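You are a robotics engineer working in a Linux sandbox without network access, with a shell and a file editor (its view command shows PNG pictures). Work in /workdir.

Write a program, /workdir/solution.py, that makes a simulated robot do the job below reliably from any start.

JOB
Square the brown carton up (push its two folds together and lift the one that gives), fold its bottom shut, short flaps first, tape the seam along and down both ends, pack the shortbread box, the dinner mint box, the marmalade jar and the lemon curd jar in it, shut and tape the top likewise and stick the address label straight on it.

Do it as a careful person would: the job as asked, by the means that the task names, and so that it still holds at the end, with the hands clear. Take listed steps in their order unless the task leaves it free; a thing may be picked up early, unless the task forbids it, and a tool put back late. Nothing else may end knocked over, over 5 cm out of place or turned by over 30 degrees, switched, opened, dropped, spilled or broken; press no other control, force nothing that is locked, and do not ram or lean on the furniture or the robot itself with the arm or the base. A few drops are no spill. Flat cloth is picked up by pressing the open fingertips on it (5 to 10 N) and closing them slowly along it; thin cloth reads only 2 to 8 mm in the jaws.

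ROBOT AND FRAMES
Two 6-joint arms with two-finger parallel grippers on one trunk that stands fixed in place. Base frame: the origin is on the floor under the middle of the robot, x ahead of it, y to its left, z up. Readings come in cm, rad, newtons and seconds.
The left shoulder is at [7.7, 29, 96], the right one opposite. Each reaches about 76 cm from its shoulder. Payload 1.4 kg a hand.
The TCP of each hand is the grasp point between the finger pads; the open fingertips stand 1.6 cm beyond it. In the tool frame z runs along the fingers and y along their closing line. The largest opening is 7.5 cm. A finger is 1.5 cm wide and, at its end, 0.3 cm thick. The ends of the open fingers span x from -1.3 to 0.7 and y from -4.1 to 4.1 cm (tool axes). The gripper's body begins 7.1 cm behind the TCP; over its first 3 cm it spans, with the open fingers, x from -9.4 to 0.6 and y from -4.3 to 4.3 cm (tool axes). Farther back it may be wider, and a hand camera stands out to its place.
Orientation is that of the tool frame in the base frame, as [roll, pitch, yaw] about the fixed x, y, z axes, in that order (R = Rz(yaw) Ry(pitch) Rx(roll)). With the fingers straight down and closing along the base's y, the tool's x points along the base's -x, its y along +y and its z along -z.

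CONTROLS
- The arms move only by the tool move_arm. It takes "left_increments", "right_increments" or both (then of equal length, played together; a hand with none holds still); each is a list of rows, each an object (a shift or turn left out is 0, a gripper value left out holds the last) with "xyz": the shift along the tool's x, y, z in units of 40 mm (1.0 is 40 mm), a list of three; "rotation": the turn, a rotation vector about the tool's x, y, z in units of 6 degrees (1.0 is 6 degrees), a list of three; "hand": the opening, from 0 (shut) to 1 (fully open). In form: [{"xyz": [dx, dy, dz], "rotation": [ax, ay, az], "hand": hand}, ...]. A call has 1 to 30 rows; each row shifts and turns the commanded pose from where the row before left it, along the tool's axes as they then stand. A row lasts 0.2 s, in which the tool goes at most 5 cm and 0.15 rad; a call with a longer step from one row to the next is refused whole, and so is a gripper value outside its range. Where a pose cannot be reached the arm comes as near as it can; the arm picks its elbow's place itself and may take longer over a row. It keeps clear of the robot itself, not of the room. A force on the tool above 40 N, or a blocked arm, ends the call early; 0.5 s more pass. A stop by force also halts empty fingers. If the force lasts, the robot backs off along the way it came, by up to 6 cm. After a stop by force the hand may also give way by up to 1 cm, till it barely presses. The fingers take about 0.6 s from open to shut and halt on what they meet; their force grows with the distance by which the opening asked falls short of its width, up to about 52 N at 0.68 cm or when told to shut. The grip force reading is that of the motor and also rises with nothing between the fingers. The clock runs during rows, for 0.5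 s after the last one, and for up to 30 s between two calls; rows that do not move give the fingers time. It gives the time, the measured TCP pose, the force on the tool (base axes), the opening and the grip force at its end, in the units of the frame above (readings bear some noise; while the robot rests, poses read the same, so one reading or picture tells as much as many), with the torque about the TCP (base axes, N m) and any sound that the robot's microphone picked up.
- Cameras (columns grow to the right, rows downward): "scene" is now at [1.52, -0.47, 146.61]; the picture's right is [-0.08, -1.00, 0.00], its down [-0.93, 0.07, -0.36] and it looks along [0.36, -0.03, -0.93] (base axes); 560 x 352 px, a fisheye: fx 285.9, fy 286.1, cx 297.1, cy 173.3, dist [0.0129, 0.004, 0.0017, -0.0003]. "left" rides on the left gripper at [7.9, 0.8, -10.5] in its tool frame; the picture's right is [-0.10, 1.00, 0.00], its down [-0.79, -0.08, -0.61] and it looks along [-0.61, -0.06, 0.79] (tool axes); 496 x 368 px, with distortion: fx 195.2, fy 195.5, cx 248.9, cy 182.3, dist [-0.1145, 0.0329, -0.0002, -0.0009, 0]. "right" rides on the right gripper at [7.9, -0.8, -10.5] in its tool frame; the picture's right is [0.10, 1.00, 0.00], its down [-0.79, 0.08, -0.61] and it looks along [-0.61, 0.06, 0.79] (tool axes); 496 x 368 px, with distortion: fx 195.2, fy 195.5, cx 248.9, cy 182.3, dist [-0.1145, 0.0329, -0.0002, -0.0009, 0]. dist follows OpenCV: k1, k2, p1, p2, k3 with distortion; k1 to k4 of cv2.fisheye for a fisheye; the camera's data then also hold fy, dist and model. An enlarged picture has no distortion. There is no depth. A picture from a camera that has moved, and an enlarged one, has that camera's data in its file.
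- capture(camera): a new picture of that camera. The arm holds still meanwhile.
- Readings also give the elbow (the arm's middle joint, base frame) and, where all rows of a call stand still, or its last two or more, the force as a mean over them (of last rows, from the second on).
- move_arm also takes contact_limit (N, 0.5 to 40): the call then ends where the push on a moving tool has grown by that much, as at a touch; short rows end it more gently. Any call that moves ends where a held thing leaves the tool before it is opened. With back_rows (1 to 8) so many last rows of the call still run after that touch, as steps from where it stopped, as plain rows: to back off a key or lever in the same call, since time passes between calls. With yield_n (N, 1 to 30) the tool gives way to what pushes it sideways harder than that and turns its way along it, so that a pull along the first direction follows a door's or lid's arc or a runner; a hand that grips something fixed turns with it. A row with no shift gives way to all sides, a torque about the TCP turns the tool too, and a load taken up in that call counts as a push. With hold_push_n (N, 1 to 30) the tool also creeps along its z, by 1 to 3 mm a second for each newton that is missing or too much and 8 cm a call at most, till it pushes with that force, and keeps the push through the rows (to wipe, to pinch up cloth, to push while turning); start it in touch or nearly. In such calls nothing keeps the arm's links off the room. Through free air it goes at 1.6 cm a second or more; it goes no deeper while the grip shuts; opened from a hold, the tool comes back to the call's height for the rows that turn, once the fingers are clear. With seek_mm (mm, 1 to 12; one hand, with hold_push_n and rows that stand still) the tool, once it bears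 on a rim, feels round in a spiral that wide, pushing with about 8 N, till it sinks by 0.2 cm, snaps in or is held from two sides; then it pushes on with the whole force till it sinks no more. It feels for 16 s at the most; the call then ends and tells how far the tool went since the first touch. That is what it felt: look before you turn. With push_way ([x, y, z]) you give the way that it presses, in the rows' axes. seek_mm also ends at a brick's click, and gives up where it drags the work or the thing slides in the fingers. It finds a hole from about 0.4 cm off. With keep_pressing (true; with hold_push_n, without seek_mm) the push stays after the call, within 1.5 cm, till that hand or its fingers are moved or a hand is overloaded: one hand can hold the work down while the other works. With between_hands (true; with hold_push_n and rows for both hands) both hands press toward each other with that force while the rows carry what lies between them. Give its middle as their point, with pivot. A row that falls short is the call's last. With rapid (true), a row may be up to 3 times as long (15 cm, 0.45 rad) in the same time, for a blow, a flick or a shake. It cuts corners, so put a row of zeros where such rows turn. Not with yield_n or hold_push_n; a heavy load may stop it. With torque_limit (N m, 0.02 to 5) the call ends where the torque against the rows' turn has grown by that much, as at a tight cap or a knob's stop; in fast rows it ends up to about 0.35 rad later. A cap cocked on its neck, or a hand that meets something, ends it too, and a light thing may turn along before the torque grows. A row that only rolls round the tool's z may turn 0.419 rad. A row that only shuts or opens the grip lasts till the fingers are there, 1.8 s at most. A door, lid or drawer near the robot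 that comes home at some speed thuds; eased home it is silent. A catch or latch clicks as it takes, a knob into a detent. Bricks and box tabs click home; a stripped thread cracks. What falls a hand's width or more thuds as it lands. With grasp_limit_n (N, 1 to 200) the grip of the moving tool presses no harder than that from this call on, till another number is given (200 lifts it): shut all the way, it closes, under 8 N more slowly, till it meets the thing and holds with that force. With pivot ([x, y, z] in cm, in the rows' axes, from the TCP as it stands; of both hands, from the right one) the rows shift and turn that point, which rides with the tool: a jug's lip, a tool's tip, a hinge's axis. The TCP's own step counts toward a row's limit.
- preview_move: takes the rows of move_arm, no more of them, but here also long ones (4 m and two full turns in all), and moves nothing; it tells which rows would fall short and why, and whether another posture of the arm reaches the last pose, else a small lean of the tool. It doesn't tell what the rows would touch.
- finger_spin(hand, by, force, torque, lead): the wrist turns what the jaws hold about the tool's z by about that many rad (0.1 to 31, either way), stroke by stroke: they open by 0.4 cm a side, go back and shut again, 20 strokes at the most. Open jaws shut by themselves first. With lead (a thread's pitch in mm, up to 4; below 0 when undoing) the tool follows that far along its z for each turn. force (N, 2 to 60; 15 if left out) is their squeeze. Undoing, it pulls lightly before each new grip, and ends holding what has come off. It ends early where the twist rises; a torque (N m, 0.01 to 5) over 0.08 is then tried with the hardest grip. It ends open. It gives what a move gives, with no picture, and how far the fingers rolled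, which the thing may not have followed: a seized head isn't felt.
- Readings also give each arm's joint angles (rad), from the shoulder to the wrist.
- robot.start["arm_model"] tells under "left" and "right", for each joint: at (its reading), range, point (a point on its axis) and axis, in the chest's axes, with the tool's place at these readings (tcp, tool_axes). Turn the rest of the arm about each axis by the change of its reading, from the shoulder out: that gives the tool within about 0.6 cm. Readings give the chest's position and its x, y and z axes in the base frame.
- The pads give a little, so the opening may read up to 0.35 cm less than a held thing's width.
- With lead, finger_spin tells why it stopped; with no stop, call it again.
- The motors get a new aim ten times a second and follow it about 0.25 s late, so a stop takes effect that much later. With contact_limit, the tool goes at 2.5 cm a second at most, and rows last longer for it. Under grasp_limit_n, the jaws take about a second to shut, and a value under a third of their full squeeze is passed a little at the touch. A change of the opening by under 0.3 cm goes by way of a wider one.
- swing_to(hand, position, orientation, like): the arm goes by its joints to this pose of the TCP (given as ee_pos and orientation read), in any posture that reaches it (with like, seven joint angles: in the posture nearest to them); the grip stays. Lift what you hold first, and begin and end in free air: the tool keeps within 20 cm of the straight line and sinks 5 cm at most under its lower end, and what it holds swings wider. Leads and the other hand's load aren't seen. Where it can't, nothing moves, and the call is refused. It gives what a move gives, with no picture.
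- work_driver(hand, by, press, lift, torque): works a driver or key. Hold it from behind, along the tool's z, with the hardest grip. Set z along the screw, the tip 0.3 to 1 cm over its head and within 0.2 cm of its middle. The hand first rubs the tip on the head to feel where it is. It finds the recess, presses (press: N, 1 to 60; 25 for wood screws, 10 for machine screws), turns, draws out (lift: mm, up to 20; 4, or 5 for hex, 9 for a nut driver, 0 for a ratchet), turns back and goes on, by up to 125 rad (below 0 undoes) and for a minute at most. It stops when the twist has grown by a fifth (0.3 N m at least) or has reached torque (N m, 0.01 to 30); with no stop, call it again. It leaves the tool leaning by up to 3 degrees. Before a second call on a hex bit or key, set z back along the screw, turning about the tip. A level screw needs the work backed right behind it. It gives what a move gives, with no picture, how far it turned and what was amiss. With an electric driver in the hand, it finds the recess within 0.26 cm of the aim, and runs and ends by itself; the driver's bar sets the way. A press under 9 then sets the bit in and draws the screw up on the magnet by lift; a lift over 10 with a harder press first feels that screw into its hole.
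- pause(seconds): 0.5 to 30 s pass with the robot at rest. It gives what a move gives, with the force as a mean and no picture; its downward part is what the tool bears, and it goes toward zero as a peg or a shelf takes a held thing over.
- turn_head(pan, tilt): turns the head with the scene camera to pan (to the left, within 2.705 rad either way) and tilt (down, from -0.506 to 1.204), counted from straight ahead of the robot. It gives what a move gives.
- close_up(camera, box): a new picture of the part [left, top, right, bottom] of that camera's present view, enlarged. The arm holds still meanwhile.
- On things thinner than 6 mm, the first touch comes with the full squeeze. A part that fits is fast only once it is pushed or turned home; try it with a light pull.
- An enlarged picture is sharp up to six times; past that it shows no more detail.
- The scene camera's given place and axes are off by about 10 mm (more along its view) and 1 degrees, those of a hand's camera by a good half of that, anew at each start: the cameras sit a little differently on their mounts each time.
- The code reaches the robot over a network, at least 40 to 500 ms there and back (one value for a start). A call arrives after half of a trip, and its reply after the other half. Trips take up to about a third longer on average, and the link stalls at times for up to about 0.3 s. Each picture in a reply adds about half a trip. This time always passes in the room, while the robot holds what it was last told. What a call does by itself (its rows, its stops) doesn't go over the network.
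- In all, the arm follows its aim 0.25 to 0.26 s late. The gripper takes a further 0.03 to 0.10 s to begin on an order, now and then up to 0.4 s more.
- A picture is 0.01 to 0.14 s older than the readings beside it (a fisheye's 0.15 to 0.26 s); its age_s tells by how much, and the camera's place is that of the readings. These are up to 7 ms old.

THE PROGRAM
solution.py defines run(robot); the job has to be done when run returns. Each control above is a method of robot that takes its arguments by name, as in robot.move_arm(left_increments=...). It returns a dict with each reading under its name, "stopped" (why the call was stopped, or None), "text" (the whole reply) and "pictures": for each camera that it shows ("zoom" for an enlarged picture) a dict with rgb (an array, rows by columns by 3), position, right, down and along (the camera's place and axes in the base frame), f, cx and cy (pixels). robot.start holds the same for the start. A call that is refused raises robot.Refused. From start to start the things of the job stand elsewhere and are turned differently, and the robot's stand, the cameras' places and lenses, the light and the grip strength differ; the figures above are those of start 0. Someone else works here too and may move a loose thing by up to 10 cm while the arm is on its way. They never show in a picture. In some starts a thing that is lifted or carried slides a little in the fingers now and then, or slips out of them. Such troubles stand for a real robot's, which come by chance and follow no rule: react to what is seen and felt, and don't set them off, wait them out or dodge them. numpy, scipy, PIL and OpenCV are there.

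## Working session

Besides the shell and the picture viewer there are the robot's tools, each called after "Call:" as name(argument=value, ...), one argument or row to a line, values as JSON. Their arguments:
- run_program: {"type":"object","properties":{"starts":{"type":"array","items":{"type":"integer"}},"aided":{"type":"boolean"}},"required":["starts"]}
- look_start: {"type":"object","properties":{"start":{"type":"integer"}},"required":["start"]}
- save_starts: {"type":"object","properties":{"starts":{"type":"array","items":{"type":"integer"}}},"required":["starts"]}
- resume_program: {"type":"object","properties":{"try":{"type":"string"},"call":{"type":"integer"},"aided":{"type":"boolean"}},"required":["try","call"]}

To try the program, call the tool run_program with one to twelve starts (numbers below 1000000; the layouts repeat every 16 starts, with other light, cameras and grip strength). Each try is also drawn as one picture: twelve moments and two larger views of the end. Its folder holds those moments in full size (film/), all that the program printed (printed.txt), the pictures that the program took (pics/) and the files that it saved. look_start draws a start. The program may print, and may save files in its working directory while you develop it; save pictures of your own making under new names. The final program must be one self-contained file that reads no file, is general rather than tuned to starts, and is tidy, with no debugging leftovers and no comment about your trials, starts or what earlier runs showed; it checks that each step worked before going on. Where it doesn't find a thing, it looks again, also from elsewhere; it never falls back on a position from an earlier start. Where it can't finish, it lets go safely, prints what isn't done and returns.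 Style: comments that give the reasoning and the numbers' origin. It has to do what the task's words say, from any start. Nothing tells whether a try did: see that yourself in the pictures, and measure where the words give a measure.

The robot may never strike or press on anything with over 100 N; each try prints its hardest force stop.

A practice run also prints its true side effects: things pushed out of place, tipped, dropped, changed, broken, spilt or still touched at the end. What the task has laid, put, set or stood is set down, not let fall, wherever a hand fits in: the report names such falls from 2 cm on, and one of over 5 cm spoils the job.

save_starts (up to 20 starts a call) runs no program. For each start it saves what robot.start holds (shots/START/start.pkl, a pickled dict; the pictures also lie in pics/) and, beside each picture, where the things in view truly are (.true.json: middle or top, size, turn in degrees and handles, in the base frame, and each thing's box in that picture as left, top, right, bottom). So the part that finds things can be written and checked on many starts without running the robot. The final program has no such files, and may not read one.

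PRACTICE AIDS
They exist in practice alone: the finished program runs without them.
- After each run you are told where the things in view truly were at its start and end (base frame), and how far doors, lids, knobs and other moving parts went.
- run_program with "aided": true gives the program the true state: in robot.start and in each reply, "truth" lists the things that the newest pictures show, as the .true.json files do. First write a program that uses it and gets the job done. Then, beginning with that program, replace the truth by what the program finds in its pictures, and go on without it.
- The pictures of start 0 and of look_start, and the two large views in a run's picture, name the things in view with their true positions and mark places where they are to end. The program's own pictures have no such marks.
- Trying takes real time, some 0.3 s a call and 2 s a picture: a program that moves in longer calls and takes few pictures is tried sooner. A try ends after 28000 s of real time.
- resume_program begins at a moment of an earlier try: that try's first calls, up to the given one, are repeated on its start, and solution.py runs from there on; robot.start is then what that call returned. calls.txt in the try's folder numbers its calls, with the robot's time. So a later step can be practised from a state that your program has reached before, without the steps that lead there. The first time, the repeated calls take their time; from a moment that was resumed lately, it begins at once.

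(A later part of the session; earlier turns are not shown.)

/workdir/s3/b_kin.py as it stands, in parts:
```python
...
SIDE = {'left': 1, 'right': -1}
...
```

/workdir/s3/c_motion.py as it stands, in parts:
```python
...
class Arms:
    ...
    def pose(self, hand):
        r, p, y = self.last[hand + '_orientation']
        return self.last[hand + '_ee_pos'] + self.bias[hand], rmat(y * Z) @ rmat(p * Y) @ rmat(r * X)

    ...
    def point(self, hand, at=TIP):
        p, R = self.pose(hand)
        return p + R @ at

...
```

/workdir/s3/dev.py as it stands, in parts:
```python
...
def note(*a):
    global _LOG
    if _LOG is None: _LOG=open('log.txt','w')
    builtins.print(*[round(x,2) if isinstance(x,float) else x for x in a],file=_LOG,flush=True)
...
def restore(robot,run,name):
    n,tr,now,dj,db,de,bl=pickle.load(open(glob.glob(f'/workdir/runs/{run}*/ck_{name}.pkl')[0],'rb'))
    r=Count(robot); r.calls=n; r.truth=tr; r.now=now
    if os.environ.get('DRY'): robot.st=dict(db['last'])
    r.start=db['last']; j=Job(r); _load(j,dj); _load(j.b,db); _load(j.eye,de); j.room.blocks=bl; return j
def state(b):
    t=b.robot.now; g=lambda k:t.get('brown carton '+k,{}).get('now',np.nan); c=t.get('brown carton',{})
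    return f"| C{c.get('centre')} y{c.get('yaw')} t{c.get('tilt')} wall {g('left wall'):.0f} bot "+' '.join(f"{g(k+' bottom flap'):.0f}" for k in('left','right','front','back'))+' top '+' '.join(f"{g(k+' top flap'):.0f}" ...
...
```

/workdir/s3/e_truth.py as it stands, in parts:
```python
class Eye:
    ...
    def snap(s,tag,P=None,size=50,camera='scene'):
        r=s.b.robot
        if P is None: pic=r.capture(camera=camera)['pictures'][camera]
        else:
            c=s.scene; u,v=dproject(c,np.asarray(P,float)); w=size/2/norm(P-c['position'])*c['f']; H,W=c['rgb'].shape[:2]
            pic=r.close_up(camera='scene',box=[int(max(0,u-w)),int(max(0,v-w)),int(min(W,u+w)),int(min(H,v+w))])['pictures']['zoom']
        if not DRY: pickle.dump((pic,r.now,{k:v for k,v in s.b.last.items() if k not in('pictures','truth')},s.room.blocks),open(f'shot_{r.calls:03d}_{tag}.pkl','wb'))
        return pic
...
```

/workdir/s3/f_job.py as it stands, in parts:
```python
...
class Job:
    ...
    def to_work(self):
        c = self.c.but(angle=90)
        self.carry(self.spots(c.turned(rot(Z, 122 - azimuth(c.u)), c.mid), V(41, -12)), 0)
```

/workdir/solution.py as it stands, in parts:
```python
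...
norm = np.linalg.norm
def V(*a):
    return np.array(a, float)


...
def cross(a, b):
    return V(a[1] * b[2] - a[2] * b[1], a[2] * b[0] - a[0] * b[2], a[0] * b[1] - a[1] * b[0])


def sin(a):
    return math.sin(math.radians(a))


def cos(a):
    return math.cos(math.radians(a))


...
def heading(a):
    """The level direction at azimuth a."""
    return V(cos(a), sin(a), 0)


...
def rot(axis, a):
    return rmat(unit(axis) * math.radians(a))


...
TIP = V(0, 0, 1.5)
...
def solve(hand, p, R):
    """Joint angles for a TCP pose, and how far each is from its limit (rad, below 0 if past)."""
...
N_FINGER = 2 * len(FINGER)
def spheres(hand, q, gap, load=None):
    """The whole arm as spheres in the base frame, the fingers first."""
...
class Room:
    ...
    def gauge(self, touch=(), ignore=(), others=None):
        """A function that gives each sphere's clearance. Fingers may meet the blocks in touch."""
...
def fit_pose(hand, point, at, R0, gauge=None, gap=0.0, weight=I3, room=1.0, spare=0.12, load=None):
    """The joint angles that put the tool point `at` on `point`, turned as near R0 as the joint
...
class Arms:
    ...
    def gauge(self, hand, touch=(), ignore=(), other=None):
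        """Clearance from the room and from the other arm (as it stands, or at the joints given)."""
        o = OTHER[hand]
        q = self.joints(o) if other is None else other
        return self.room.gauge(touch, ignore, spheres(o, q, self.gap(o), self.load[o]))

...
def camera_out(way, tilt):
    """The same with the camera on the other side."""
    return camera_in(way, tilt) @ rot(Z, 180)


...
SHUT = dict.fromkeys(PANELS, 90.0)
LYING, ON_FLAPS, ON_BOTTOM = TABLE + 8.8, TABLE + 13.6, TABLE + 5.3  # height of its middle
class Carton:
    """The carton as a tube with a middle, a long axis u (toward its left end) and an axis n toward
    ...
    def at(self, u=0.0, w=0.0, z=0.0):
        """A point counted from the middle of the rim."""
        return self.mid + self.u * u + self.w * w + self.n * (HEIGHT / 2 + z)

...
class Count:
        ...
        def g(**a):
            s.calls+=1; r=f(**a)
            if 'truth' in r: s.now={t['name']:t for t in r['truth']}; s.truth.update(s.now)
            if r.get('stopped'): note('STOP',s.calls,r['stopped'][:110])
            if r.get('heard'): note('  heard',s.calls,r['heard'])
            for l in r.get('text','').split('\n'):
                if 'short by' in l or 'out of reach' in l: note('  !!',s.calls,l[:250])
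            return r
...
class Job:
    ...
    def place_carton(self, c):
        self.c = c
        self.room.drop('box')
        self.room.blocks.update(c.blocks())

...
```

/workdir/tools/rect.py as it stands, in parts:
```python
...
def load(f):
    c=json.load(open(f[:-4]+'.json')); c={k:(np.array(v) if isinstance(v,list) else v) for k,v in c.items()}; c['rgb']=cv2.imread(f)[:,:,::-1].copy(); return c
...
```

```bash
cd /workdir; cat s3/f_job.py s3/g_1flaps.py
```

```text
# ---------------------------------------------------------------- the job

class Job:
    def __init__(self, robot):
        self.b = Arms(robot)
        self.room = self.b.room
        self.eye = Eye(self.b)
        self.c = None

    def place_carton(self, c):
        self.c = c
        self.room.drop('box')
        self.room.blocks.update(c.blocks())

    def see_carton(self, guess=None):
        self.place_carton(self.eye.carton(guess or self.c))
        return self.c

    def rest(self, hands=SIDE):
        """Hands up and to the sides, out of the head camera's view of the work."""
        self.b.travel({h: reach(h, V(30, 42 * SIDE[h], 102), camera_out(X, 35)) for h in hands}, 0)

    def survey(self):
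        self.rest()
        self.eye.table()
        self.place_carton(self.eye.flat_carton())
        self.eye.things()
        self.place_gun(*self.eye.gun())

    # ------------------------------------------------------------ squaring up

    def fold_pose(self, hand, p, tilt=26):
        """Shut fingers at p, leaning away from the carton as far as the things around allow.
        They are a wedge of 17 degrees a side, so at 26 only their tip meets the card."""
        R = rot(self.c.n, SIDE[hand] * tilt) @ frame(-Z, self.c.n)
        return fit_pose(hand, p, TIP, R, self.room.gauge(ignore=['box', 'table']), room=0.8)[0]

    def folds(self):
        """Where the tips are to meet the folds (mid-wall, or beside that if there is more room),
        and how far the carton is first to be pushed to the left to give the right hand room."""
        c, options = self.c, []
        for aside in (0, 1.2, 2.2, -1.2, -2.2):
            left = c.mid + c.u * (LENGTH / 2 + 0.2) - c.across * WIDTH / 2 + c.n * aside
            left[2] = TABLE + CARD
            ends = {'left': left, 'right': left - c.u * (LENGTH + 0.4) + c.across * WIDTH}
            for push in (0, 1, 2):
                lean = [SIDE[h] * -tool_pose(h, self.fold_pose(h, p + c.u * (push + max(SIDE[h], 0))))[1][:, 2] @ c.u
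                        for h, p in ends.items()]
                options.append((min(lean) - 0.005 * abs(aside) - 0.012 * push, push, ends))
        return max(options, key=lambda o: o[0])

    def meet_folds(self, lower):
        """Set a fingertip against each fold. Returns where the left one is and how much further
        apart they read than the folds are."""
        b, u, flat = self.b, self.c.u, self.c.angle < 10
        _, push, ends = self.folds()
        start = {'left': ends['left'] + u * (push + 1.3), 'right': ends['right'] - u * 1.3}
        ends = {h: p + u * push for h, p in ends.items()}
        beside = {h: self.fold_pose(h, p) for h, p in start.items()}
        note('beside', _, push, [tool_pose(h, q)[1][:, 2] * 10 for h, q in beside.items()])
        b.travel({h: offset(h, q, Z * 6) for h, q in beside.items()}, 0)
        if flat:
            # The squeeze's lever is 0.35 cm at best, and is lost unless each tip bears within about
            # 0.3 cm of its crease. So the tips feel for the table, and their height is trimmed from there.
            b.feel({h: offset(h, q, Z * (TABLE + 1.5 - start[h][2])) for h, q in beside.items()}, -Z, 3.2)
            for h in SIDE:
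                b.correct(h, Z * (TABLE + 0.2 - b.point(h)[2]))
            ends['right'][2] -= lower
        trim = dict.fromkeys(SIDE, 0.0)
        for short in np.arange(1.3, -1.8, -0.42):
            aims = {'left': ends['left'] + u * short,
                    'right': ends['right'] - u * (short + push * max(short, 0) / 1.3)}
            b.move({h: [self.fold_pose(h, p + Z * trim[h])] for h, p in aims.items()}, speed=6)
            span = (b.point('left') - b.point('right') - ends['left'] + ends['right']) @ u
            note('  ', round(short, 1), [np.round(10 * (b.point(h) - ends[h])) for h in SIDE])
            if short < 0.5 and span - 2 * short > 1.3:
                break
            if short > -0.3:
                trim = {h: trim[h] + 0.5 * np.clip(p[2] - b.point(h)[2], -0.4, 0.4) for h, p in aims.items()}
        note('squeeze', b.bias, span)
        expect(-2 < span < 1.6, 'the fingers missed the folds')
        return ends['left'] + u * ((b.point('left') - ends['left']) @ u - span / 2), span

    def square(self, lower=0.1):
        """Squeeze the flat carton's two folds between the fingertips and lift the right one along
        its arc. A crease gives back about 45 degrees, so the tube is bent on to 135, where it stops."""
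        b, c = self.b, self.c
        u, flat = c.u, c.angle < 10
        fold, span = self.meet_folds(lower)
        # The bottom is slid 12 cm to the right on the way, so that the leaning tube stays over
        # the patch of table that the flat carton covered.
        room = 12 if flat else 0

        def stroke(a, squeeze, left=True):
            base = fold - u * min(room, WIDTH * (1 - cos(a)))
            wall = Z * sin(a) - u * cos(a)
            low = base + Z * np.interp(a, (80, 100), (0.1, 0.6)) + u * span / 2
            high = base - u * (LENGTH + 0.4 + span / 2) + wall * np.interp(a, (25, 75, 100), (17, 15.5, 13))
            way = unit(low - high)
            # Past upright the right finger also bears down along the wall, to hold the tube still.
            along = -wall * np.interp(a, (90, 115), (0, 2.5)) if squeeze else ZERO
            if not left:
                way = u * sin(a) + Z * cos(a)
            q = {'right': pressing('right', self.fold_pose('right', high), way * squeeze + along)}
            if left:
                q['left'] = pressing('left', self.fold_pose('left', low, max(26, a - 66)), -way * squeeze)
            return q

        def play(keys, left=True, **options):
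            poses = [stroke(a, f, left) for a, f in keys]
            b.move({h: [q[h] for q in poses] for h in poses[0]}, **options)
            self.eye.snap('sq', c.mid, 52)
            note(keys[-1], b.point('left') - fold, b.point('right') - fold, state(b))

        if flat:
            play([(2, 28)], speed=10)
            play([(6, 28), (13, 22), (25, 11), (38, 5)], speed=7)
            # Opened by 38 degrees, the folds are 2.2 cm nearer than when flat.
            rise, apart = b.point('right')[2] - TABLE, norm(b.point('left') - b.point('right')) - span
            note('apart', apart)
            if not DRY and not (rise > 6 and 37 < apart < 40.4):
                play([(20, 6), (3, 4), (3, -3)], speed=7)
                raise Failed('the fold did not give')
        play([(a, 4 if a < 60 else 2.5) for a in (40, 55, 70, 85, 100, 118) if a > c.angle], speed=10)
        b.move({'right': [stroke(118, 3, False)['right']]})
        b.shift({'left': -b.pose('left')[1][:, 2] * 20}, speed=20)
        play([(130, 3), (142, 3)], False, speed=8, rest=15)
        play([(a, 0) for a in (135, 120, 105, 90, 75)], False, speed=10)
        b.shift({'right': -u * 4 + Z * 8})
        middle = c.mid + u * ((fold - c.mid) @ u - room - LENGTH / 2)
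        self.see_carton(c.but(mid=V(*middle[:2], LYING), angle=88))

    # ------------------------------------------------------------ carrying between both hands

    def clamp_poses(self, hand, keys, shift):
        """Postures that keep two open fingertips on an end wall through a row of carton poses.
        The hand may lean about the line through the tips, but not twist on the wall."""
        gauge = self.room.gauge(ignore=['box'])
        first, best = keys[0], (-9, None)
        for kind, tilts in ((camera_out, (58, 65, 72, 80)), (camera_in, (48, 42, 55, 65, 75))):
            for twist in range(-80, 81, 5):
                worst, found = 9, []
                for c in keys:
                    turn = c.axes @ first.axes.T @ rot(first.u, twist)
                    tips = c.mid + SIDE[hand] * c.u * (LENGTH / 2 + CARD) + c.n * shift
                    options = []
                    for i, tilt in enumerate(tilts):
                        R = turn @ kind(-SIDE[hand] * first.u, tilt)
                        q, slack = solve(hand, tips - R @ TIP, R)
                        spare = min(slack.min(), 0.25)
                        if spare > max(best[0], 0):
                            spare = min(spare, gauge(spheres(hand, q, 7.5)).min() / 10)
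                        options.append((spare - 0.005 * i, i, q))
                    spare, _, q = max(options)
                    worst = min(worst, spare - abs(twist) * 0.0003)
                    found.append(q)
                    if worst < best[0]:
                        break
                else:
                    best = (worst, found)
        return best

    def way(self, goal, lift):
        """Carton poses from here to the goal, its lowest corner `lift` above the table in between."""
        c = self.c.but(angle=90)
        turn = rvec(goal.axes @ c.axes.T)
        n = max(2, int(max(norm(turn) / 0.27, norm(goal.mid - c.mid) / 5)) + 1)
        keys = [c.turned(rmat(turn * k / n), c.mid + (goal.mid - c.mid) * k / n) for k in range(n + 1)]
        if lift:
            keys = [c] + [k.but(mid=k.mid + Z * (TABLE + lift - k.corners()[:, 2].min())) for k in keys] + keys[-1:]
        return keys

    def carry(self, goals, lift, squeeze=10.0):
        """Take the carton between both hands to the first of the goals that the arms can manage."""
        b, best = self.b, None
        shift = 1.5 if self.c.mid[2] < TABLE + 6 and not lift else 0.0
        for goal in goals[:14]:
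            keys = self.way(goal, lift)
            plan = {h: self.clamp_poses(h, keys, shift) for h in SIDE}
            spare = min(p[0] for p in plan.values())
            note('carry', goal.mid, round(azimuth(goal.u)), [round(p[0], 2) for p in plan.values()])
            if best is None or spare > best[0]:
                best = (spare, keys, {h: p[1] for h, p in plan.items()})
            if spare > 0.1:
                break
        if best is None or best[0] < -0.05:
            raise Failed('the arms cannot turn the carton anywhere on the free table')
        _, keys, q = best
        wide = 2.5 + abs(cos(self.c.angle)) * WIDTH / 2
        b.travel({h: offset(h, q[h][0], SIDE[h] * keys[0].u * wide) for h in SIDE}, 7.5)
        pressed = {h: [pressing(h, p, -SIDE[h] * c.u * squeeze) for p, c in zip(q[h], keys)] for h in SIDE}
        b.move({h: pressed[h][:1] for h in SIDE}, speed=7, rest=1)
        note('clamped', [b.point(h) - keys[0].mid for h in SIDE], state(b))
        b.move({h: pressed[h][1:] for h in SIDE}, speed=9)
        c = keys[-1]
        note('carried', [b.point(h) - c.mid for h in SIDE], state(b))
        held = (b.point('left') + b.point('right')) / 2 - c.n * shift
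        if lift:
            b.move({h: [pressing(h, q[h][-1], -SIDE[h] * c.u * squeeze - Z * 3)] for h in SIDE}, speed=6)
        b.move({h: [q[h][-1], offset(h, q[h][-1], SIDE[h] * c.u * 3.5)] for h in SIDE}, speed=7)
        self.place_carton(c.but(mid=V(*held[:2], c.mid[2])))

    def spots(self, c, ideal, margin=2.0):
        """The carton posed like c on free patches of the table, nearest the ideal place first."""
        hull = cv2.convexHull(np.float32(c.corners()[:, :2] - c.mid[:2]))[:, 0]
        rim = np.vstack([np.linspace(a, b, 8) for a, b in zip(hull, np.roll(hull, 1, 0))])
        body = np.vstack([np.c_[rim * k, np.full(len(rim), z), np.zeros(len(rim))]
                          for k in (1, 0.5) for z in (TABLE + 2, TABLE + 7.5)])
        gauge, found = self.room.gauge(ignore=['box', 'table']), []
        for x in np.arange(28, 56, 2.0):
            for y in np.arange(-30, 6, 3.0):
                if x + hull[:, 0].min() > self.eye.front - 1 and gauge(body + (x, y, 0, 0)).min() > margin:
                    found.append(c.but(mid=V(x, y, c.mid[2])))
        return sorted(found, key=lambda k: norm((k.mid[:2] - ideal) * (1.5, 1)))

    def quarter_turn(self, height):
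        """Turn the carton a quarter about its long axis, its near side going up."""
        c = self.c.but(angle=90)
        goal = c.turned(rot(Z, 88 - azimuth(c.u)) @ rot(c.u, 90), V(0, 0, height))
        self.carry(self.spots(goal, V(36, -8)), 2.0)

    def to_work(self):
        c = self.c.but(angle=90)
        self.carry(self.spots(c.turned(rot(Z, 122 - azimuth(c.u)), c.mid), V(41, -12)), 0)

    # ------------------------------------------------------------ the flaps

    def fold_short(self, over):
        """Both hands fold the end flaps in together, so that the light carton stays put. A crease
        gives back about 45 degrees, so they are bent on past shut, to the angle `over`."""
        b, c = self.b, self.c

        def pose(hand, a, off=0.45, force=0.0):
            hinge, along, normal = c.flap(hand, a)
            R = camera_out(-c.out(hand), np.interp(a, (0, 90, 150), (55, 42, 25)))
            q = fit_pose(hand, hinge + along * 6.1 + normal * off, TIP, R, weight=np.array([normal, c.w, 8 * along]))[0]
            return pressing(hand, q, -normal * force)

        b.travel({h: pose(h, c.flaps[h], 3) for h in SIDE}, 5)
        b.move({h: [pose(h, c.flaps[h])] + [pose(h, a, force=np.interp(k, (0, 5), (2, 4.5)))
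                                            for k, a in enumerate(np.linspace(c.flaps[h], over, 7)[1:])]
                for h in SIDE}, speed=9, rest=8)
        self.eye.snap('short', c.at(), 44)
        note('short', over, state(b))
        b.move({h: [pose(h, over - 30), pose(h, over - 55, 1.5), pose(h, over - 75, 4)] for h in SIDE}, speed=12)
        self.place_carton(c.but(left=over - 45, right=over - 45))

    def edge_pose(self, k, a, up=0.0, down=0.0, inward=0.0):
        """A hand's finger laid level across the top edge of a long flap at angle a. Bearing down on
        the edge and drawing it over keeps the carton from sliding, as a push from the side would not."""
        c, hand = self.c, 'left' if k == 'far' else 'right'
        hinge, along, _ = c.flap(k, a)
        way = -c.u * SIDE[hand] * cos(40) - c.out(k) * sin(40)
        q = fit_pose(hand, hinge + along * FLAP + c.u * SIDE[hand] * 7 + Z * up, FINGER_EDGE, camera_in(way, 40),
                     weight=np.array([6 * cross(way, Z), 2 * way, Z]))[0]
        return pressing(hand, q, -Z * down - c.out(k) * inward, FINGER_EDGE)

    def fold_long(self, k, hold_short):
        """Fold a long flap flat; it springs back to about 45 degrees. It would jam against the edges
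        of the short flaps, so the right hand's finger, laid level, holds those down at first."""
        b, c = self.b, self.c
        hand, a0 = 'left' if k == 'far' else 'right', c.flaps[k]
        goals = {hand: self.edge_pose(k, a0, 4)}
        if hold_short:
            bar = fit_pose('right', c.at(0, -3, 0), FINGER_BAR, camera_in(c.u, 40),
                           weight=np.array([8 * c.w, 3 * c.u, 3 * Z]))[0]
            goals['right'] = offset('right', bar, Z * 6)
        b.travel(goals, 0)
        if hold_short:
            b.move({'right': [offset('right', bar, Z * 3), pressing('right', bar, -Z * 4, FINGER_BAR)]}, speed=8)
            self.eye.snap('bar', c.at(), 44)
            note('bar', state(b), b.point('right', FINGER_BAR) - c.at(0, -3, 0))
        b.move({hand: [self.edge_pose(k, a0, down=2), self.edge_pose(k, a0, down=8)]
                + [self.edge_pose(k, a, 0, 9, 2) for a in (12, 25, 40) if a > a0]}, speed=8)
        self.eye.snap('long', c.at(), 44)
        note(k, 40, state(b), b.point(hand, FINGER_EDGE) - c.at())
        if hold_short:
            b.move({'right': line('right', bar, Z * 3 - c.u * 3) + [offset('right', bar, Z * 8 - c.u * 15)]}, speed=18)
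        b.move({hand: [self.edge_pose(k, a, 0, 7) for a in (55, 70, 82, 90)]}, speed=8, rest=4)
        self.eye.snap('long', c.at(), 44)
        note(k, 90, state(b), b.point(hand, FINGER_EDGE) - c.at())
        b.move({hand: [self.edge_pose(k, 70, 0.5), self.edge_pose(k, 50, 1.5), self.edge_pose(k, 40, 5)]}, speed=12)
        self.place_carton(c.but(left=88, right=88, **{k: 45}))

    def fold_flaps(self, over):
        self.fold_short(over)
        self.see_carton()
        self.fold_long('far', True)
        self.rest(['left'])
        self.see_carton()
        self.fold_long('near', False)
        self.rest(['right'])
        self.see_carton()
```

```bash
cd /workdir; cat s3/g_2tape.py s3/run.py s3/run_main.txt; cat tools/mk3.sh tools/log.sh tools/shots.py tools/dry3.py
```

```text
    # ------------------------------------------------------------ the tape gun

    def gun_grip(self, roller, R, backward):
        """The right hand's posture on the handle of the lying gun, and its shortfall. Taping needs the
        hand the other way round (backward) than the wrist can take it where it lies at first."""
        turn = rot(Y, -12) @ rot(Z, 180) if backward else I3
        return fit_pose('right', roller + R @ GUN_GRIP, ZERO, R @ turn @ DOWN, weight=20 * I3)

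    def place_gun(self, roller, R):
        self.gun = (roller, R)
        self.room.blocks.update(gun_blocks(roller, R))

    def hold_gun(self, roller, R):
        """Take note of where the gun is, in the axes of the hand that holds it."""
        p, tool = self.b.pose('right')
        self.held = (tool.T @ (roller - p), tool.T @ R)
        self.b.load['right'] = carried(GUN, *self.held)

    def gun_now(self):
        p, tool = self.b.pose('right')
        return p + tool @ self.held[0], tool @ self.held[1]

    def gun_pose(self, roller, R, push=ZERO, weight=GUN_WEIGHT):
        """The command that puts the held gun's roller at a point, bearing the gun and pushing."""
        at, axes = self.held
        q = fit_pose('right', roller, at, R @ axes.T, spare=0.08)[0]
        return pressing('right', q, push + Z * weight, at, cross(R @ GUN_MASS_AT, Z * weight) / 100)

    def take_gun(self, backward):
        b = self.b
        self.place_gun(*self.eye.gun(self.gun))
        roller, R = self.gun
        q = self.gun_grip(roller, R, backward)[0]
        b.travel({'right': offset('right', q, Z * 8)}, 6)
        b.move({'right': line('right', b.told['right'], -Z * 8)}, speed=9)
        b.grip('right', 0)
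        note('gun gap', b.gap('right'))
        expect(1.5 < b.gap('right') < 3.8, 'the tape gun is not in the hand')
        self.room.drop('gun')
        self.hold_gun(roller, R)
        b.move({'right': [self.gun_pose(roller, R), self.gun_pose(roller + Z * 6, R)]}, speed=10)

    def lay_gun(self, roller, R):
        b = self.b
        b.travel({'right': self.gun_pose(roller + Z * 5, R)})
        self.see_held_gun()
        b.move({'right': [self.gun_pose(roller + Z * 1.5, R), self.gun_pose(roller, R),
                          self.gun_pose(roller - Z * 0.3, R, weight=0)]}, speed=5)
        b.grip('right', 6)
        b.load['right'] = None
        b.shift({'right': Z * 9})
        self.place_gun(roller, R)

    def see_held_gun(self):
        was = self.gun_now()
        roller, R = self.eye.held_gun(*was)
        self.hold_gun(roller, R)
        note('   gun off by', roller - was[0], np.degrees(rvec(R @ was[1].T)).round())
        return norm(roller - was[0])

    def gun_stand(self):
        """A free place, well right of the carton, where the gun lies turned so that the hand can take it either way."""
        home, R0 = self.gun_home
        gauge, best = self.room.gauge(ignore=['gun', 'table']), (-99, None)
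        for turn in range(20, 81, 6):
            R = rot(Z, turn) @ R0
            for dx in range(-16, 9, 3):
                for dy in range(-8, 13, 2):
                    roller = home + R0 @ GUN_MIDDLE + V(dx, dy, 0) - R @ GUN_MIDDLE
                    body = carried(GUN, roller, R)
                    if min(body[:, 0].min() - self.eye.front, body[:, 1].min() - self.eye.side) < 1:
                        continue
                    score = min(gauge(body).min(), 5) - 0.02 * turn - 0.1 * (roller + R @ GUN_MASS_AT)[1]
                    if score < best[0]:
                        continue
                    grip = R @ rot(Y, -12) @ rot(Z, 180) @ DOWN
                    q, slack = solve('right', roller + R @ GUN_GRIP, grip)
                    score += 40 * min(slack.min() - 0.2, 0) + min(gauge(spheres('right', q, 6)).min() - 3, 0) * 2
                    if score > best[0]:
                        best = (score, (roller, R))
        note('stand', best[0], best[1][0], azimuth(best[1][1][:, 0]))
        return best[1]

    def turn_gun(self):
        self.take_gun(False)
        self.gun_home = self.gun
        self.lay_gun(*self.gun_stand())
        self.rest(['right'])

    # ------------------------------------------------------------ taping

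    def shut_flaps(self):
        """The left hand's two fingertips take both long flaps down, closing as the flaps come together."""
        b, c = self.b, self.c
        a0 = min(max(c.flaps['far'], c.flaps['near'], 44), 80)

        def pose(z, force=0.0):
            q = fit_pose('left', c.at(7, 0, z), TIP, camera_out(-c.u, 40), weight=np.array([8 * c.u, c.w, 3 * Z]))[0]
            return pressing('left', q, -Z * force)

        top = 0.8 + 6.3 * cos(min(c.flaps['far'], c.flaps['near'], a0))
        b.travel({'left': pose(top + 5)}, 7.5)
        b.move({'left': [pose(top), pose(3.6, 4), pose(2.2, 6), pose(0.9, 8), pose(0.8, 15)]},
               {1: 6.3, 2: 5.1, 3: 4.6}, speed=5)
        self.place_carton(c.but(**SHUT))
        note('shut', b.point('left') - c.at(7), state(b))

    def taping_pose(self, u, z, lean, push=ZERO):
        """The roller over the seam, the handle `lean` degrees up from the way that the tape goes."""
        c = self.c
        handle, side = c.u * cos(lean) + Z * sin(lean), cross(Z, c.u)
        return self.gun_pose(c.at(u, 0, z), np.column_stack([-handle, cross(handle, side), side]), push)

    def roll(self, *keys, speed=6, look=False):
        b, c = self.b, self.c
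        b.move({'right': [self.taping_pose(*key) for key in keys]}, speed=speed)
        was = self.gun_now()
        true = self.eye.held_gun(*was)
        f = lambda p: V(*((p - c.at()) @ np.column_stack([c.u, c.w, Z])))
        note('roll', keys[-1][:3], 'read', f(was[0]), 'true', f(true[0]), 'rot',
             (np.degrees(rvec(true[1] @ was[1].T)) @ np.column_stack([c.u, c.w, Z])).round(), state(b)[2:70])
        if look:
            self.see_held_gun()

    def bear(self, way, at):
        """The roller has met the carton: along that direction it is at a known point."""
        roller, R = self.gun_now()
        self.hold_gun(roller + way * np.clip((at - roller) @ way, -1.5, 1.5), R)

    def hold_far_side(self, keys):
        """Move the left hand off the seam onto the far flap, clear of the gun's way from here on."""
        b, c = self.b, self.c
        sweep = np.vstack([spheres('right', self.taping_pose(*key), 2.5, b.load['right']) for key in keys])
        gauge, options = self.room.gauge(touch=['box'], others=sweep), []
        for u in (4, 6.5, 9):
            for turn in (110, 125):
                q, short = fit_pose('left', c.at(u, 6.6, 0.9), TIP, camera_in(rot(Z, turn) @ c.u, 62))
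                options.append((min(gauge(spheres('left', q, 0))[N_FINGER:].min(), 7) - 10 * short + 0.1 * u, u, q))
        score, _, q = max(options, key=lambda o: o[0])
        note('far side', score, _)
        b.shift({'left': Z * 3.5})
        b.travel({'left': offset('left', q, Z * 3)}, 0)
        b.move({'left': [pressing('left', q, -Z * 4), pressing('left', q, -Z * 14)]}, speed=8)

    def tape(self):
        """Roll one strip up the right end, along the seam and down the left end. The tape sticks
        where the roller presses with over 3 N, and the blade cuts it where it meets the card."""
        b = self.b
        self.take_gun(True)
        b.travel({'right': self.taping_pose(-19, 2, 110)})
        self.see_held_gun()
        self.shut_flaps()
        c = self.see_carton()
        save(self, 'hold%d' % c.taped)
        self.run_tape()

    def run_tape(self):
        b, c = self.b, self.c
        u, wall, top = c.u, LENGTH / 2 + CARD + ROLLER_R, 0.4 + ROLLER_R
        self.roll((-17, -1, 110), (-16.5, -5, 110), look=True)
        self.roll((-15, -5, 110), look=True)
        # At the roller the arm gives 1 to 1.5 cm for each newton, so the push is only raised once
        # it is in touch, and is let off before each edge.
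        self.roll((-wall, -5, 110, u * 2))
        self.bear(u, c.at(-wall))
        self.roll((-wall, -5, 110, u * 5.5), (-wall, -3, 108, u * 5.5 + Z), (-wall, -1.2, 103, u * 5.5 + Z))
        self.roll((-wall - 0.2, -0.8, 103), (-wall, top + 0.3, 90), (-11.3, top + 0.6, 78), look=True)
        self.roll((-11.1, top, 78, -Z * 2))
        self.bear(Z, c.at(z=top))
        self.roll((-11, top, 78, -Z * 6.5), (-8, top, 78, u - Z * 8), (-3, top, 80, u - Z * 8), look=True)
        along = [(3, top, 78, u - Z * 8), (8, top, 72, u - Z * 7), (10.8, top, 66, -Z * 6)]
        over = [(11, top + 0.3, 64), (wall, top + 0.3, 52), (wall + 0.4, -0.9, 42)]
        down = [(wall, -1, 42, -u * 5.5), (wall, -4.2, 42, -u * 5.5 - Z)]
        self.hold_far_side(along + over + down)
        self.roll(along[0], look=True)
        self.roll(*along[1:], look=True)
        save(self, 'far%d' % c.taped)
        self.roll(*over, look=True)
        self.roll((wall, -1, 42, -u * 2))
        self.bear(u, c.at(wall))
        self.roll(*down)
        for lean in range(50, 85, 7):
            self.roll((wall, -4.2, lean, -u * 5))
            if 'snap' in str(b.last.get('heard')):
                break
        else:
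            expect(False, 'the tape was not cut')
        self.roll((wall + 1.5, -4, lean), (wall + 3, -2, 70), (wall + 3, 7, 85), speed=12)
        b.travel({'right': self.taping_pose(-19, 8, 100)})
        b.shift({'left': Z * 5})
        self.rest(['left'])
        self.see_carton()
        self.lay_gun(*self.gun)
        self.rest(['right'])
def run(robot):
    j=restore(robot,'046_start6','stand'); b=j.b
    real=b.move
    def slow(ways,gaps=None,**k):
        if k.get('speed')==9 and len(ways)==2:
            for i in range(len(ways['left'])):
                real({h:[w[i]] for h,w in ways.items()},**k); j.eye.snap('turn',j.c.mid,56)
                note(i,[b.point(h) for h in SIDE],[b.pose(h)[1][:,1:].T*10 for h in SIDE],state(b))
        else: real(ways,gaps,**k)
    b.move=slow
    j.to_work()
def run(robot):
    j=Job(Count(robot)); j.survey(); j.square(); save(j,'square')
    j.quarter_turn(ON_FLAPS); j.see_carton(); save(j,'stand')
    j.to_work(); j.see_carton(); save(j,'work')
    j.fold_flaps(135); save(j,'flaps0')
    j.turn_gun(); save(j,'gun')
    j.tape(); save(j,'taped0')
#!/bin/bash
cd /workdir; cat s3/a_geom.py s3/b_kin.py s3/c_motion.py s3/d_things.py s3/dev.py s3/${EYE:-e_truth}.py s3/f_job.py s3/g_*.py s3/run.py 2>/dev/null > solution.py; python3 -m py_compile solution.py
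#!/bin/bash
# log.sh run [tail]
for d in /workdir/runs/$1*; do echo "## $(basename $d)"; cat $d/log.txt | grep -v "^   feel\|^   -\?[0-9]" | grep -v "${X:-zzzz}" | sed 's/np.float64//g;s/array//g;s/ top [-0-9nan ]*$//;s/| C\[[^]]*\] y[-0-9.None]* t[0-9None]*/|/;s/  */ /g;s/\[ /[/g;s/\. / /g' | cut -c1-${W:-150} | tail -${2:-60}; done; date
# shots.py run(e.g. 046_start6) first last [cols] [size] [tag]
import pickle,glob,numpy as np,cv2,sys
a=sys.argv; cols=int(a[4]) if len(a)>4 else 4; S=int(a[5]) if len(a)>5 else 390
fs=[f for r in a[1].split(',') for f in sorted(glob.glob(f'/workdir/runs/{r}*/shot_*.pkl')) if int(a[2])<=int(f.split('shot_')[1][:3])<=int(a[3]) and (len(a)<7 or any(t in f.split('shot_')[1] for t in a[6].split(',')))][-16:]
ims=[]
for f in fs:
    im=np.asarray(pickle.load(open(f,'rb'))[0]['rgb']); k=S/max(im.shape[:2]); im=cv2.resize(im,None,fx=k,fy=k,interpolation=cv2.INTER_AREA); im=np.pad(im,((0,S-im.shape[0]),(0,S-im.shape[1]),(0,0)))
    cv2.putText(im,f.split('runs/')[1][4:-4].replace('/shot',''),(3,14),0,.45,(255,255,0),1); ims.append(im)
while len(ims)%cols: ims.append(ims[0]*0)
cv2.imwrite('/workdir/tmp/s.png',np.vstack([np.hstack(ims[i:i+cols]) for i in range(0,len(ims),cols)])[:,:,::-1]); print(len(fs))
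# dry run: perfect arm, no world; only checks reach and syntax
import sys,pickle,importlib.util,numpy as np,os
os.environ["DRY"]="1"; os.chdir('/workdir/tmp')
sp=importlib.util.spec_from_file_location('sol','/workdir/solution.py'); S=importlib.util.module_from_spec(sp); sp.loader.exec_module(S)
from scipy.spatial.transform import Rotation as Ro
_rpy=lambda o: Ro.from_euler('xyz',o).as_matrix()
class Fake:
    class Refused(Exception): pass
    def __init__(s,n):
        s.start=pickle.load(open(f'/workdir/shots/{n}/start.pkl','rb')); s.st=dict(s.start); s.t=0; s.calls=0
        import json
        s.st['truth']=s.start['truth']=json.load(open(f'/workdir/shots/{n}/pics/000_scene.true.json'))['things']
    def rep(s): s.calls+=1; s.st['time']=round(s.t,1); s.st['text']=''; s.st['stopped']=None; return dict(s.st)
    def move_arm(s,**k):
        for h in('left','right'):
            p=np.array(s.st[h+'_ee_pos']);R=_rpy(s.st[h+'_orientation'])
            rows=k.get(h+'_increments',[])
            for r in rows:
                assert np.linalg.norm(r.get('xyz',[0]))*4<=5.001 and np.linalg.norm(r.get('rotation',[0]))*np.radians(6)<=.1501
                p=p+R@np.array(r.get('xyz',[0,0,0]))*4; R=R@Ro.from_rotvec(np.array(r.get('rotation',[0,0,0]))*np.radians(6)).as_matrix()
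            s.st[h+'_ee_pos']=p.tolist(); s.st[h+'_orientation']=Ro.from_matrix(R).as_euler('xyz').tolist()
            for r in rows:
                if 'hand' in r: s.st[h+'_finger_gap']=r['hand']*7.5
            if rows: n=len(rows); s.st[h+'_joint angles']=np.insert(S.solve(h,p,R)[0],2,0).tolist()
        s.t+=n*.2+.8; return s.rep()
    def swing_to(s,hand,position,orientation,like=None):
        s.st[hand+'_ee_pos']=position; s.st[hand+'_orientation']=orientation; assert S.margin(hand,np.array(position),_rpy(orientation))>0; return s.rep()
    def turn_head(s,**k): return s.rep()
    def pause(s,**k): return s.rep()
    def capture(s,camera): return {'pictures':{camera:s.start['pictures'][camera]},'truth':s.st['truth']}
    def close_up(s,camera,box): return {'pictures':{'zoom':s.start['pictures'][camera]},'truth':s.st['truth']}
f=Fake(int(sys.argv[1]))
S.run(f); print('dry ok',round(f.t),'s',f.calls,'calls')
```

```bash
cd /workdir; cat > s3/run.py <<'E'
def run(robot):
    j=restore(robot,'046_start6','stand'); b=j.b
    real=b.move
    def slow(ways,gaps=None,speed=15.,**k):
        if speed==9 and len(ways)==2:
            for i in range(len(ways['left'])):
                real({h:[w[i]] for h,w in ways.items()},None,speed,**k); j.eye.snap('turn',j.c.mid,56)
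                note(i,[b.point(h) for h in SIDE],[b.pose(h)[1][:,1:].T*10 for h in SIDE],state(b))
        else: real(ways,gaps,speed,**k)
    b.move=slow
    j.to_work()
E
tools/mk3.sh; cat runs/046_start6/log.txt | grep -v "^   feel\|^   -\?[0-9]" | sed 's/np.float64//g;s/array//g' | cut -c1-220 | sed -n 8,30p
```

```text
(75, 0) [-0.2  3.2 12.5] [  0.1 -39.8  15. ] | C[42.7, -13.1, 74.2] y-92.0 t0 wall 92 bot 0 -0 nan 0 top nan 0 nan 0
  see [ 42.7 -12.9  82.9] 87.6 91 off [ 0.2 -1.1 -2.4  0.1] res 0.04 4 [0, 0, 0, 0]
== ckpt square call 32 t 40.8
carry [36.  -9.  87.6] 88 [0.24, 0.2]
clamped [([ 0.7, 12.2,  1. ]), ([ -0.7, -12.6,   0.2])] | C[43.4, -13.1, 74.2] y-94.0 t0 wall 92 bot 0 -0 nan 0 top 1 0 nan nan
carried [([ 0.7, 12.4,  0.8]), ([ -0.9, -12.4,   0.6])] | C[26.1, -8.7, 87.6] y-98.0 t90 wall 98 bot 0 -0 1 0 top 1 0 nan nan
  see [34.9 -8.8 87.6] 82.3 98 off [-1.   0.2 -5.7 -0. ] res 0.03 4 [0, 0, 0, 0]
== ckpt stand call 39 t 61.8
carry [ 40.  -12.   87.6] 122 [0.25, 0.24]
clamped [([ 1.8, 12. ,  0.9]), ([ -1.3, -12.7,   0.5])] | C[27.0, -7.7, 87.6] y-96.0 t90 wall 88 bot 0 -0 1 0 top 1 0 nan nan
carried [([-4.3,  8.9,  3.5]), ([ 4.3, -8.6,  0.3])] | C[27.3, -19.4, 88.8] y-97.0 t95 wall 128 bot 0 -0 nan 0 top 1 0 nan -1
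  see [ 34.  -16.1  87.6] 87.7 102 off [ -6.   -4.2 -34.3  -0. ] res 0.1 4 [0, 1, 0, 0]
== ckpt work call 44 t 71.6
short 135 | C[25.3, -16.8, 87.6] y-93.0 t90 wall 92 bot 149 136 -2 -1 top 1 nan 1 0
  see [ 34.  -16.9  87.6] 87.1 92 off [-0.  -0.9 -0.6 -0. ] res 0.03 4 [84, 76, -1, -2]
bar | C[25.3, -16.8, 87.6] y-93.0 t90 wall 92 bot 92 92 -2 -1 top 1 nan 1 nan [-0.  -0.4 -0.3]
far 40 | C[25.3, -16.8, 87.6] y-93.0 t90 wall 92 bot 92 92 -2 10 top 1 nan 1 nan [4.3 8.2 8.5]
far 90 | C[24.2, -16.7, 87.6] y-93.0 t90 wall 92 bot 88 76 -1 18 top 1 0 nan nan [3.2 7.4 7.6]
  see [ 32.5 -17.5  87.5] 88.6 89 off [-1.5 -0.6  1.5 -0.1] res 0.25 4 [84, 76, 6, -1]
near 40 | C[27.0, -17.2, 87.3] y-90.0 t90 wall 89 bot 84 76 14 5 top nan nan -15 nan [-3.2 -6.9  7.9]
near 90 | C[32.8, -16.2, 87.3] y-86.0 t90 wall 89 bot 84 76 15 5 top nan nan -18 nan [ 3.2 -5.9  7.1]
  see [ 39.  -16.   87.6] 94.8 89 off [6.5 1.6 6.2 0.1] res 0.05 3 [88, 76, 5, 1]
== ckpt flaps0 call 69 t 132.4
```

Call:
resume_program(
  try="046_start6",
  call=39,
  aided=true,
)

```text
start 6: the program ran to its end; ended at 73 s after 9 calls; force stops 0; side effects: none; picture: runs/047_start6/film.png
truly, at the start (base frame, cm): brown carton middle [42.5, 0.0, 74.2], turned -90.0 degrees; shortbread box middle [60.8, 22.1, 75.8], turned -116.0 degrees; brown carton inside top [38.0, 0.0, 82.8], turned -90.0 degrees; dinner mint box middle [62.2, 9.3, 75.5], turned -116.0 degrees; marmalade jar middle [32.8, 25.0, 77.0], turned 98.0 degrees; lemon curd jar middle [50.6, 20.5, 77.0], turned 170.0 degrees; address label middle [63.5, -23.5, 81.5], turned -90.0 degrees; brown carton back bottom flap middle [33.1, -17.0, 75.2], turned to 0.0 degrees (shut 90.0, open 0.0); brown carton front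 bottom flap middle [33.1, 0.0, 74.2], turned to 0.0 degrees (shut 90.0, open 0.0); brown carton back wall middle [42.5, -17.0, 75.2], turned to 178.0 degrees (shut 90.0, open 0.0); brown carton left bottom flap middle [33.5, 3.5, 74.9], turned to 0.0 degrees (shut 90.0, open 0.0); brown carton left wall middle [42.5, 3.5, 74.9], turned to 2.0 degrees (shut 90.0, open 0.0); microwave timer dial middle [53.0, 46.6, 100.7], turned to 0.0 degrees (shut 0.0, open 300.0); brown carton back top flap middle [51.9, -17.0, 75.2], turned to 0.0 degrees (shut 90.0, open 0.0); microwave power dial middle [53.0, 46.6, 110.4], turned to 180.0 degrees (shut 0.0, open 180.0); brown carton front top flap middle [51.9, 0.0, 74.2], turned to 0.0 degrees (shut 90.0, open 0.0)
truly, at the end (base frame, cm): brown carton middle [25.4, -17.4, 87.6], turned -91.0 degrees; shortbread box middle [60.8, 22.1, 75.8], turned -116.0 degrees; brown carton inside top [34.1, -17.7, 92.1], turned -91.0 degrees; dinner mint box middle [62.2, 9.3, 75.5], turned -116.0 degrees; marmalade jar middle [32.8, 25.0, 77.0], turned 98.0 degrees; lemon curd jar middle [50.6, 20.5, 77.0], turned 170.0 degrees; address label middle [63.5, -23.5, 81.5], turned -90.0 degrees; brown carton left wall middle [34.3, -4.0, 87.6], turned to 100.3 degrees (shut 90.0, open 0.0); brown carton left bottom flap middle [34.3, -4.0, 96.6], turned to 0.3 degrees (shut 90.0, open 0.0); brown carton left top flap middle [34.3, -4.0, 78.7], turned to 1.1 degrees (shut 90.0, open 0.0); brown carton back wall middle [42.5, -14.8, 87.6], turned to 79.7 degrees (shut 90.0, open 0.0); brown carton right wall middle [33.7, -28.3, 87.6], turned to 100.3 degrees (shut 90.0, open 0.0); brown carton back bottom flap middle [42.5, -14.8, 97.0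], turned to 0.0 degrees (shut 90.0, open 0.0); brown carton back top flap middle [42.6, -14.8, 78.3], turned to -0.7 degrees (shut 90.0, open 0.0); brown carton right bottom flap middle [33.7, -28.3, 96.6], turned to 0.4 degrees (shut 90.0, open 0.0); brown carton right top flap middle [33.7, -28.3, 78.7], turned to 0.0 degrees (shut 90.0, open 0.0)
truly, parts that move: brown carton back bottom flap turns from 90 (shut) to 0 (open) degrees: 0 at the start, 0 to 0 on the way, 0 at the end; brown carton front bottom flap turns from 90 (shut) to 0 (open) degrees: 0 at the start, 0 to 0.6 on the way, 0.6 at the end; brown carton back wall turns from 90 (shut) to 0 (open) degrees: 178 at the start, 45 to 178 on the way, 79.7 at the end; brown carton left bottom flap turns from 90 (shut) to 0 (open) degrees: 0 at the start, 0 to 0.3 on the way, 0.3 at the end; brown carton left wall turns from 90 (shut) to 0 (open) degrees: 2 at the start, 2 to 135 on the way, 100.3 at the end; microwave timer dial turns from 0 (shut) to 300 (open) degrees: 0 at the start, 0 to 0 on the way, 0 at the end; brown carton back top flap turns from 90 (shut) to 0 (open) degrees: 0 at the start, -0.7 to 0.3 on the way, -0.7 at the end; microwave power dial turns from 0 (shut) to 180 (open) degrees: 180 at the start, 180 to 180 on the way, 180 at the end
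```

```bash
cd /workdir; cat runs/047_start6/log.txt | tr -d '\n' | sed 's/np.float64//g;s/array//g;s/  */ /g;s/top [-0-9nan ]\{8,14\}/\n/g' | cut -c1-330; python3 tools/shots.py 047_start6 0 999 4 390
```

```text
carry [ 40. -12. 87.6] 122 [0.25, 0.24]clamped [([ 1.8, 12. , 0.9]), ([ -1.2, -12.7, 0.4])] | C[27.0, -7.7, 87.6] y-95.0 t90 wall 87 bot 0 -0 1 0 
[([36.1, 2.3, 88.6]), ([ 38.1, -22.5, 88.1])] [([[10. , 0.9, 0.1], [ 0.8, -8.6, -5. ]]), ([[ 8.7, 0.5, 5. ], [ 2.8, 7.7, -5.7]])] | C[28.9, -10.6, 87.6] y-84.0 t90 wall 90 bot 0 -0 1 0 
[([35.1, 0.6, 88.7]), ([ 42.8, -23.2, 88.2])] [([[ 9.5, 3.2, 0.2], [ 2.9, -8.2, -5. ]]), ([[ 8.3, 2.5, 5. ], [ 1. , 8.2, -5.7]])] | C[31.1, -13.7, 87.6] y-71.0 t90 wall 90 bot 0 -0 1 0 
[([35. , -1.6, 89.1]), ([ 46.3, -22.3, 87.9])] [([[ 8.3, 5.6, 0.2], [ 5. , -7.2, -4.8]]), ([[ 7.5, 4.6, 4.8], [-0.5, 7.6, -6.5]])] | C[30.4, -18.7, 88.0] y-81.0 t91 wall 116 bot 0 -0 nan 0 
carried [([-5. , 10.4, 1.5]), ([ 6.3, -10.3, 0.3])] | C[30.4, -18.7, 88.0] y-81.0 t91 wall 116 bot 0 -0 nan 0 
3
```

View /workdir/tmp/s.png

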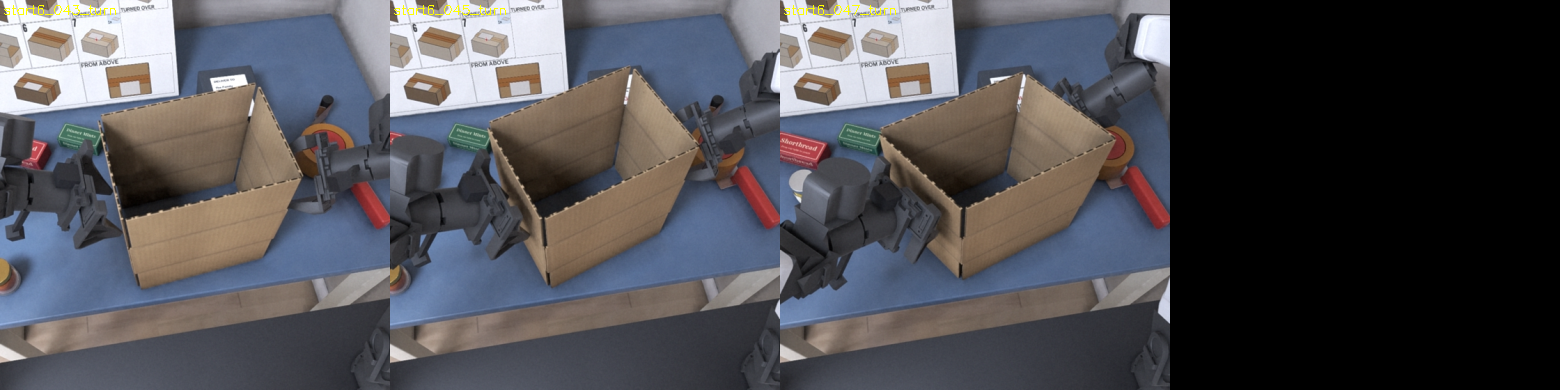

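```bash
cd /workdir; cat > tools/pose1.py <<'E'
import os,sys,pickle,importlib.util,numpy as np
os.environ["DRY"]="1"; os.chdir('/workdir/tmp')
sp=importlib.util.spec_from_file_location('sol','/workdir/solution.py'); S=importlib.util.module_from_spec(sp); sys.modules['sol']=S; sp.loader.exec_module(S)
globals().update({k:v for k,v in S.__dict__.items() if not k.startswith('__')})
class R0: start=pickle.load(open('/workdir/shots/0/start.pkl','rb')); Refused=Exception; st=None
j=restore(R0(),'046_start0','hold0'); b=j.b
wall,top=13.6,1.65
K1=[(-17,-1,110),(-wall,-5,110),(-wall,top,90),(-11,top,78),(-3,top,80)]
K2=[(3,top,78),(8,top,72),(10.8,top,66),(wall,top,52),(wall,-1,42),(wall,-4.2,42),(wall,-4.2,60)]
def ev(x,y,psi,z):
    c=Carton(V(x,y,z),heading(psi),Z,90.,dict(SHUT),z<80); j.place_carton(c); g=j.room.gauge(ignore=['box','gun'])
    def gp(k):
        handle,side=c.u*cos(k[2])+Z*sin(k[2]),cross(Z,c.u); R=np.column_stack([-handle,cross(handle,side),side]); at,ax=j.held; T=R@ax.T
        return solve('right',c.at(k[0],0,k[1])-T@at,T)
    Q=[gp(k) for k in K1+K2]; sl=min(s.min() for q,s in Q); SP=[spheres('right',q,2.5,b.load['right']) for q,s in Q]
    rm=min(g(s).min() for s in SP)
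    def cl(a,s): return (norm(a[:,None,:3]-s[:,:3],axis=2)-a[:,3:]-s[:,3]).min()
    q,sh=fit_pose('left',c.at(7,0,.8),TIP,camera_out(-c.u,40)); c1=cl(spheres('left',q,4.6),np.vstack(SP[:5]))
    sw=np.vstack(SP[4:]); best=(-9,)
    for u in (1,4,6.5,9):
      for turn in (95,110,125,140):
        for kind,tilt in((camera_in,50),(camera_in,62),(camera_in,75),(camera_out,62),(camera_out,75)):
            R=kind(rot(Z,turn)@c.u,tilt); q,s=solve('left',c.at(u,6.6,.9)-R@TIP,R)
            if s.min()<.1: continue
            s=spheres('left',q,0); v=min(cl(s[N_FINGER:],sw),cl(s[:N_FINGER],sw)+2.5,g(s).min()+2)
            if v>best[0]: best=(round(v,1),u,turn,kind.__name__[7:],tilt)
    return round(sl,2),round(rm,1),round(c1,1),best
for z in (ON_FLAPS,ON_BOTTOM):
  for psi in (118,126,134):
    for x,y in((40,-12),(45,-12),(40,-18),(45,-18)):
        print(round(z),psi,x,y,*ev(x,y,psi,z))
E
python3 tools/pose1.py 2>&1 | sed 's/np.float64//g'; grep -a "carry\|see" runs/046_start0/log.txt | cut -c1-100 | head -8
```

```text
88 118 40 -12 0.42 6.7 5.2 (1.5, 9, 140, 'in', 62)
88 118 45 -12 0.53 9.6 5.2 (0.5, 9, 140, 'in', 75)
88 118 40 -18 0.45 6.0 5.2 (4.5, 9, 125, 'in', 75)
88 118 45 -18 0.55 6.2 5.2 (2.2, 9, 140, 'in', 50)
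88 126 40 -12 0.49 5.0 5.2 (5.1, 9, 125, 'in', 75)
88 126 45 -12 0.57 8.4 5.2 (4.2, 9, 125, 'in', 75)
88 126 40 -18 0.43 5.6 5.2 (6.3, 6.5, 125, 'out', 75)
88 126 45 -18 0.4 6.6 5.2 (6.3, 6.5, 125, 'in', 75)
88 134 40 -12 0.47 3.4 5.2 (6.5, 1, 110, 'in', 75)
88 134 45 -12 0.23 7.3 5.2 (6.3, 6.5, 125, 'out', 75)
88 134 40 -18 0.36 3.4 5.2 (6.5, 1, 110, 'in', 75)
88 134 45 -18 -0.06 7.7 5.2 (6.4, 1, 125, 'out', 75)
79 118 40 -12 0.42 2.6 5.2 (3.2, 9, 140, 'out', 75)
79 118 45 -12 0.53 4.0 5.2 (2.0, 9, 140, 'out', 75)
79 118 40 -18 0.45 2.6 5.2 (4.5, 9, 125, 'in', 75)
79 118 45 -18 0.55 4.0 5.2 (2.9, 9, 140, 'in', 50)
79 126 40 -12 0.49 2.2 5.2 (5.2, 9, 125, 'out', 75)
79 126 45 -12 0.57 2.4 5.2 (4.2, 9, 140, 'out', 75)
79 126 40 -18 0.43 2.2 5.2 (6.3, 6.5, 125, 'out', 75)
79 126 45 -18 0.47 4.0 5.2 (6.2, 9, 125, 'out', 75)
79 134 40 -12 0.47 2.2 5.2 (6.4, 1, 125, 'out', 75)
79 134 45 -12 0.49 0.5 5.2 (6.3, 6.5, 110, 'in', 62)
79 134 40 -18 0.36 2.2 5.2 (6.5, 1, 110, 'out', 75)
79 134 45 -18 0.39 2.7 5.2 (6.4, 1, 125, 'out', 75)
  see [ 47.8 -13.   82.9] 88.8 91 off [ 0.3 -2.1 -1.2  0.1] res 0.04 4 [0, 0, 0, 0]
carry [40.  -9.  87.6] 88 [0.23, 0.15]
  see [40.4 -9.1 87.6] 87.0 89 off [ 0.4 -0.  -1.   0. ] res 0.05 4 [0, 0, 0, 0]
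carry [ 44.  -12.   87.6] 122 [0.25, 0.23]
  see [ 45.3 -12.3  87.6] 120.6 88 off [ 0.8  0.4 -1.4  0. ] res 0.02 4 [0, 0, 0, 0]
  see [ 45.3 -12.8  87.6] 119.6 88 off [ 0.  -0.5 -1.  -0. ] res 0.02 3 [87, 79, -1, -1]
  see [ 46.3 -12.1  87.6] 118.8 88 off [ 1.   0.7 -0.9  0. ] res 0.03 4 [87, 89, 47, -1]
  see [ 46.2 -12.1  87.6] 118.0 88 off [-0.2 -0.  -0.8  0. ] res 0.02 2 [88, 88, 47, 45]
```

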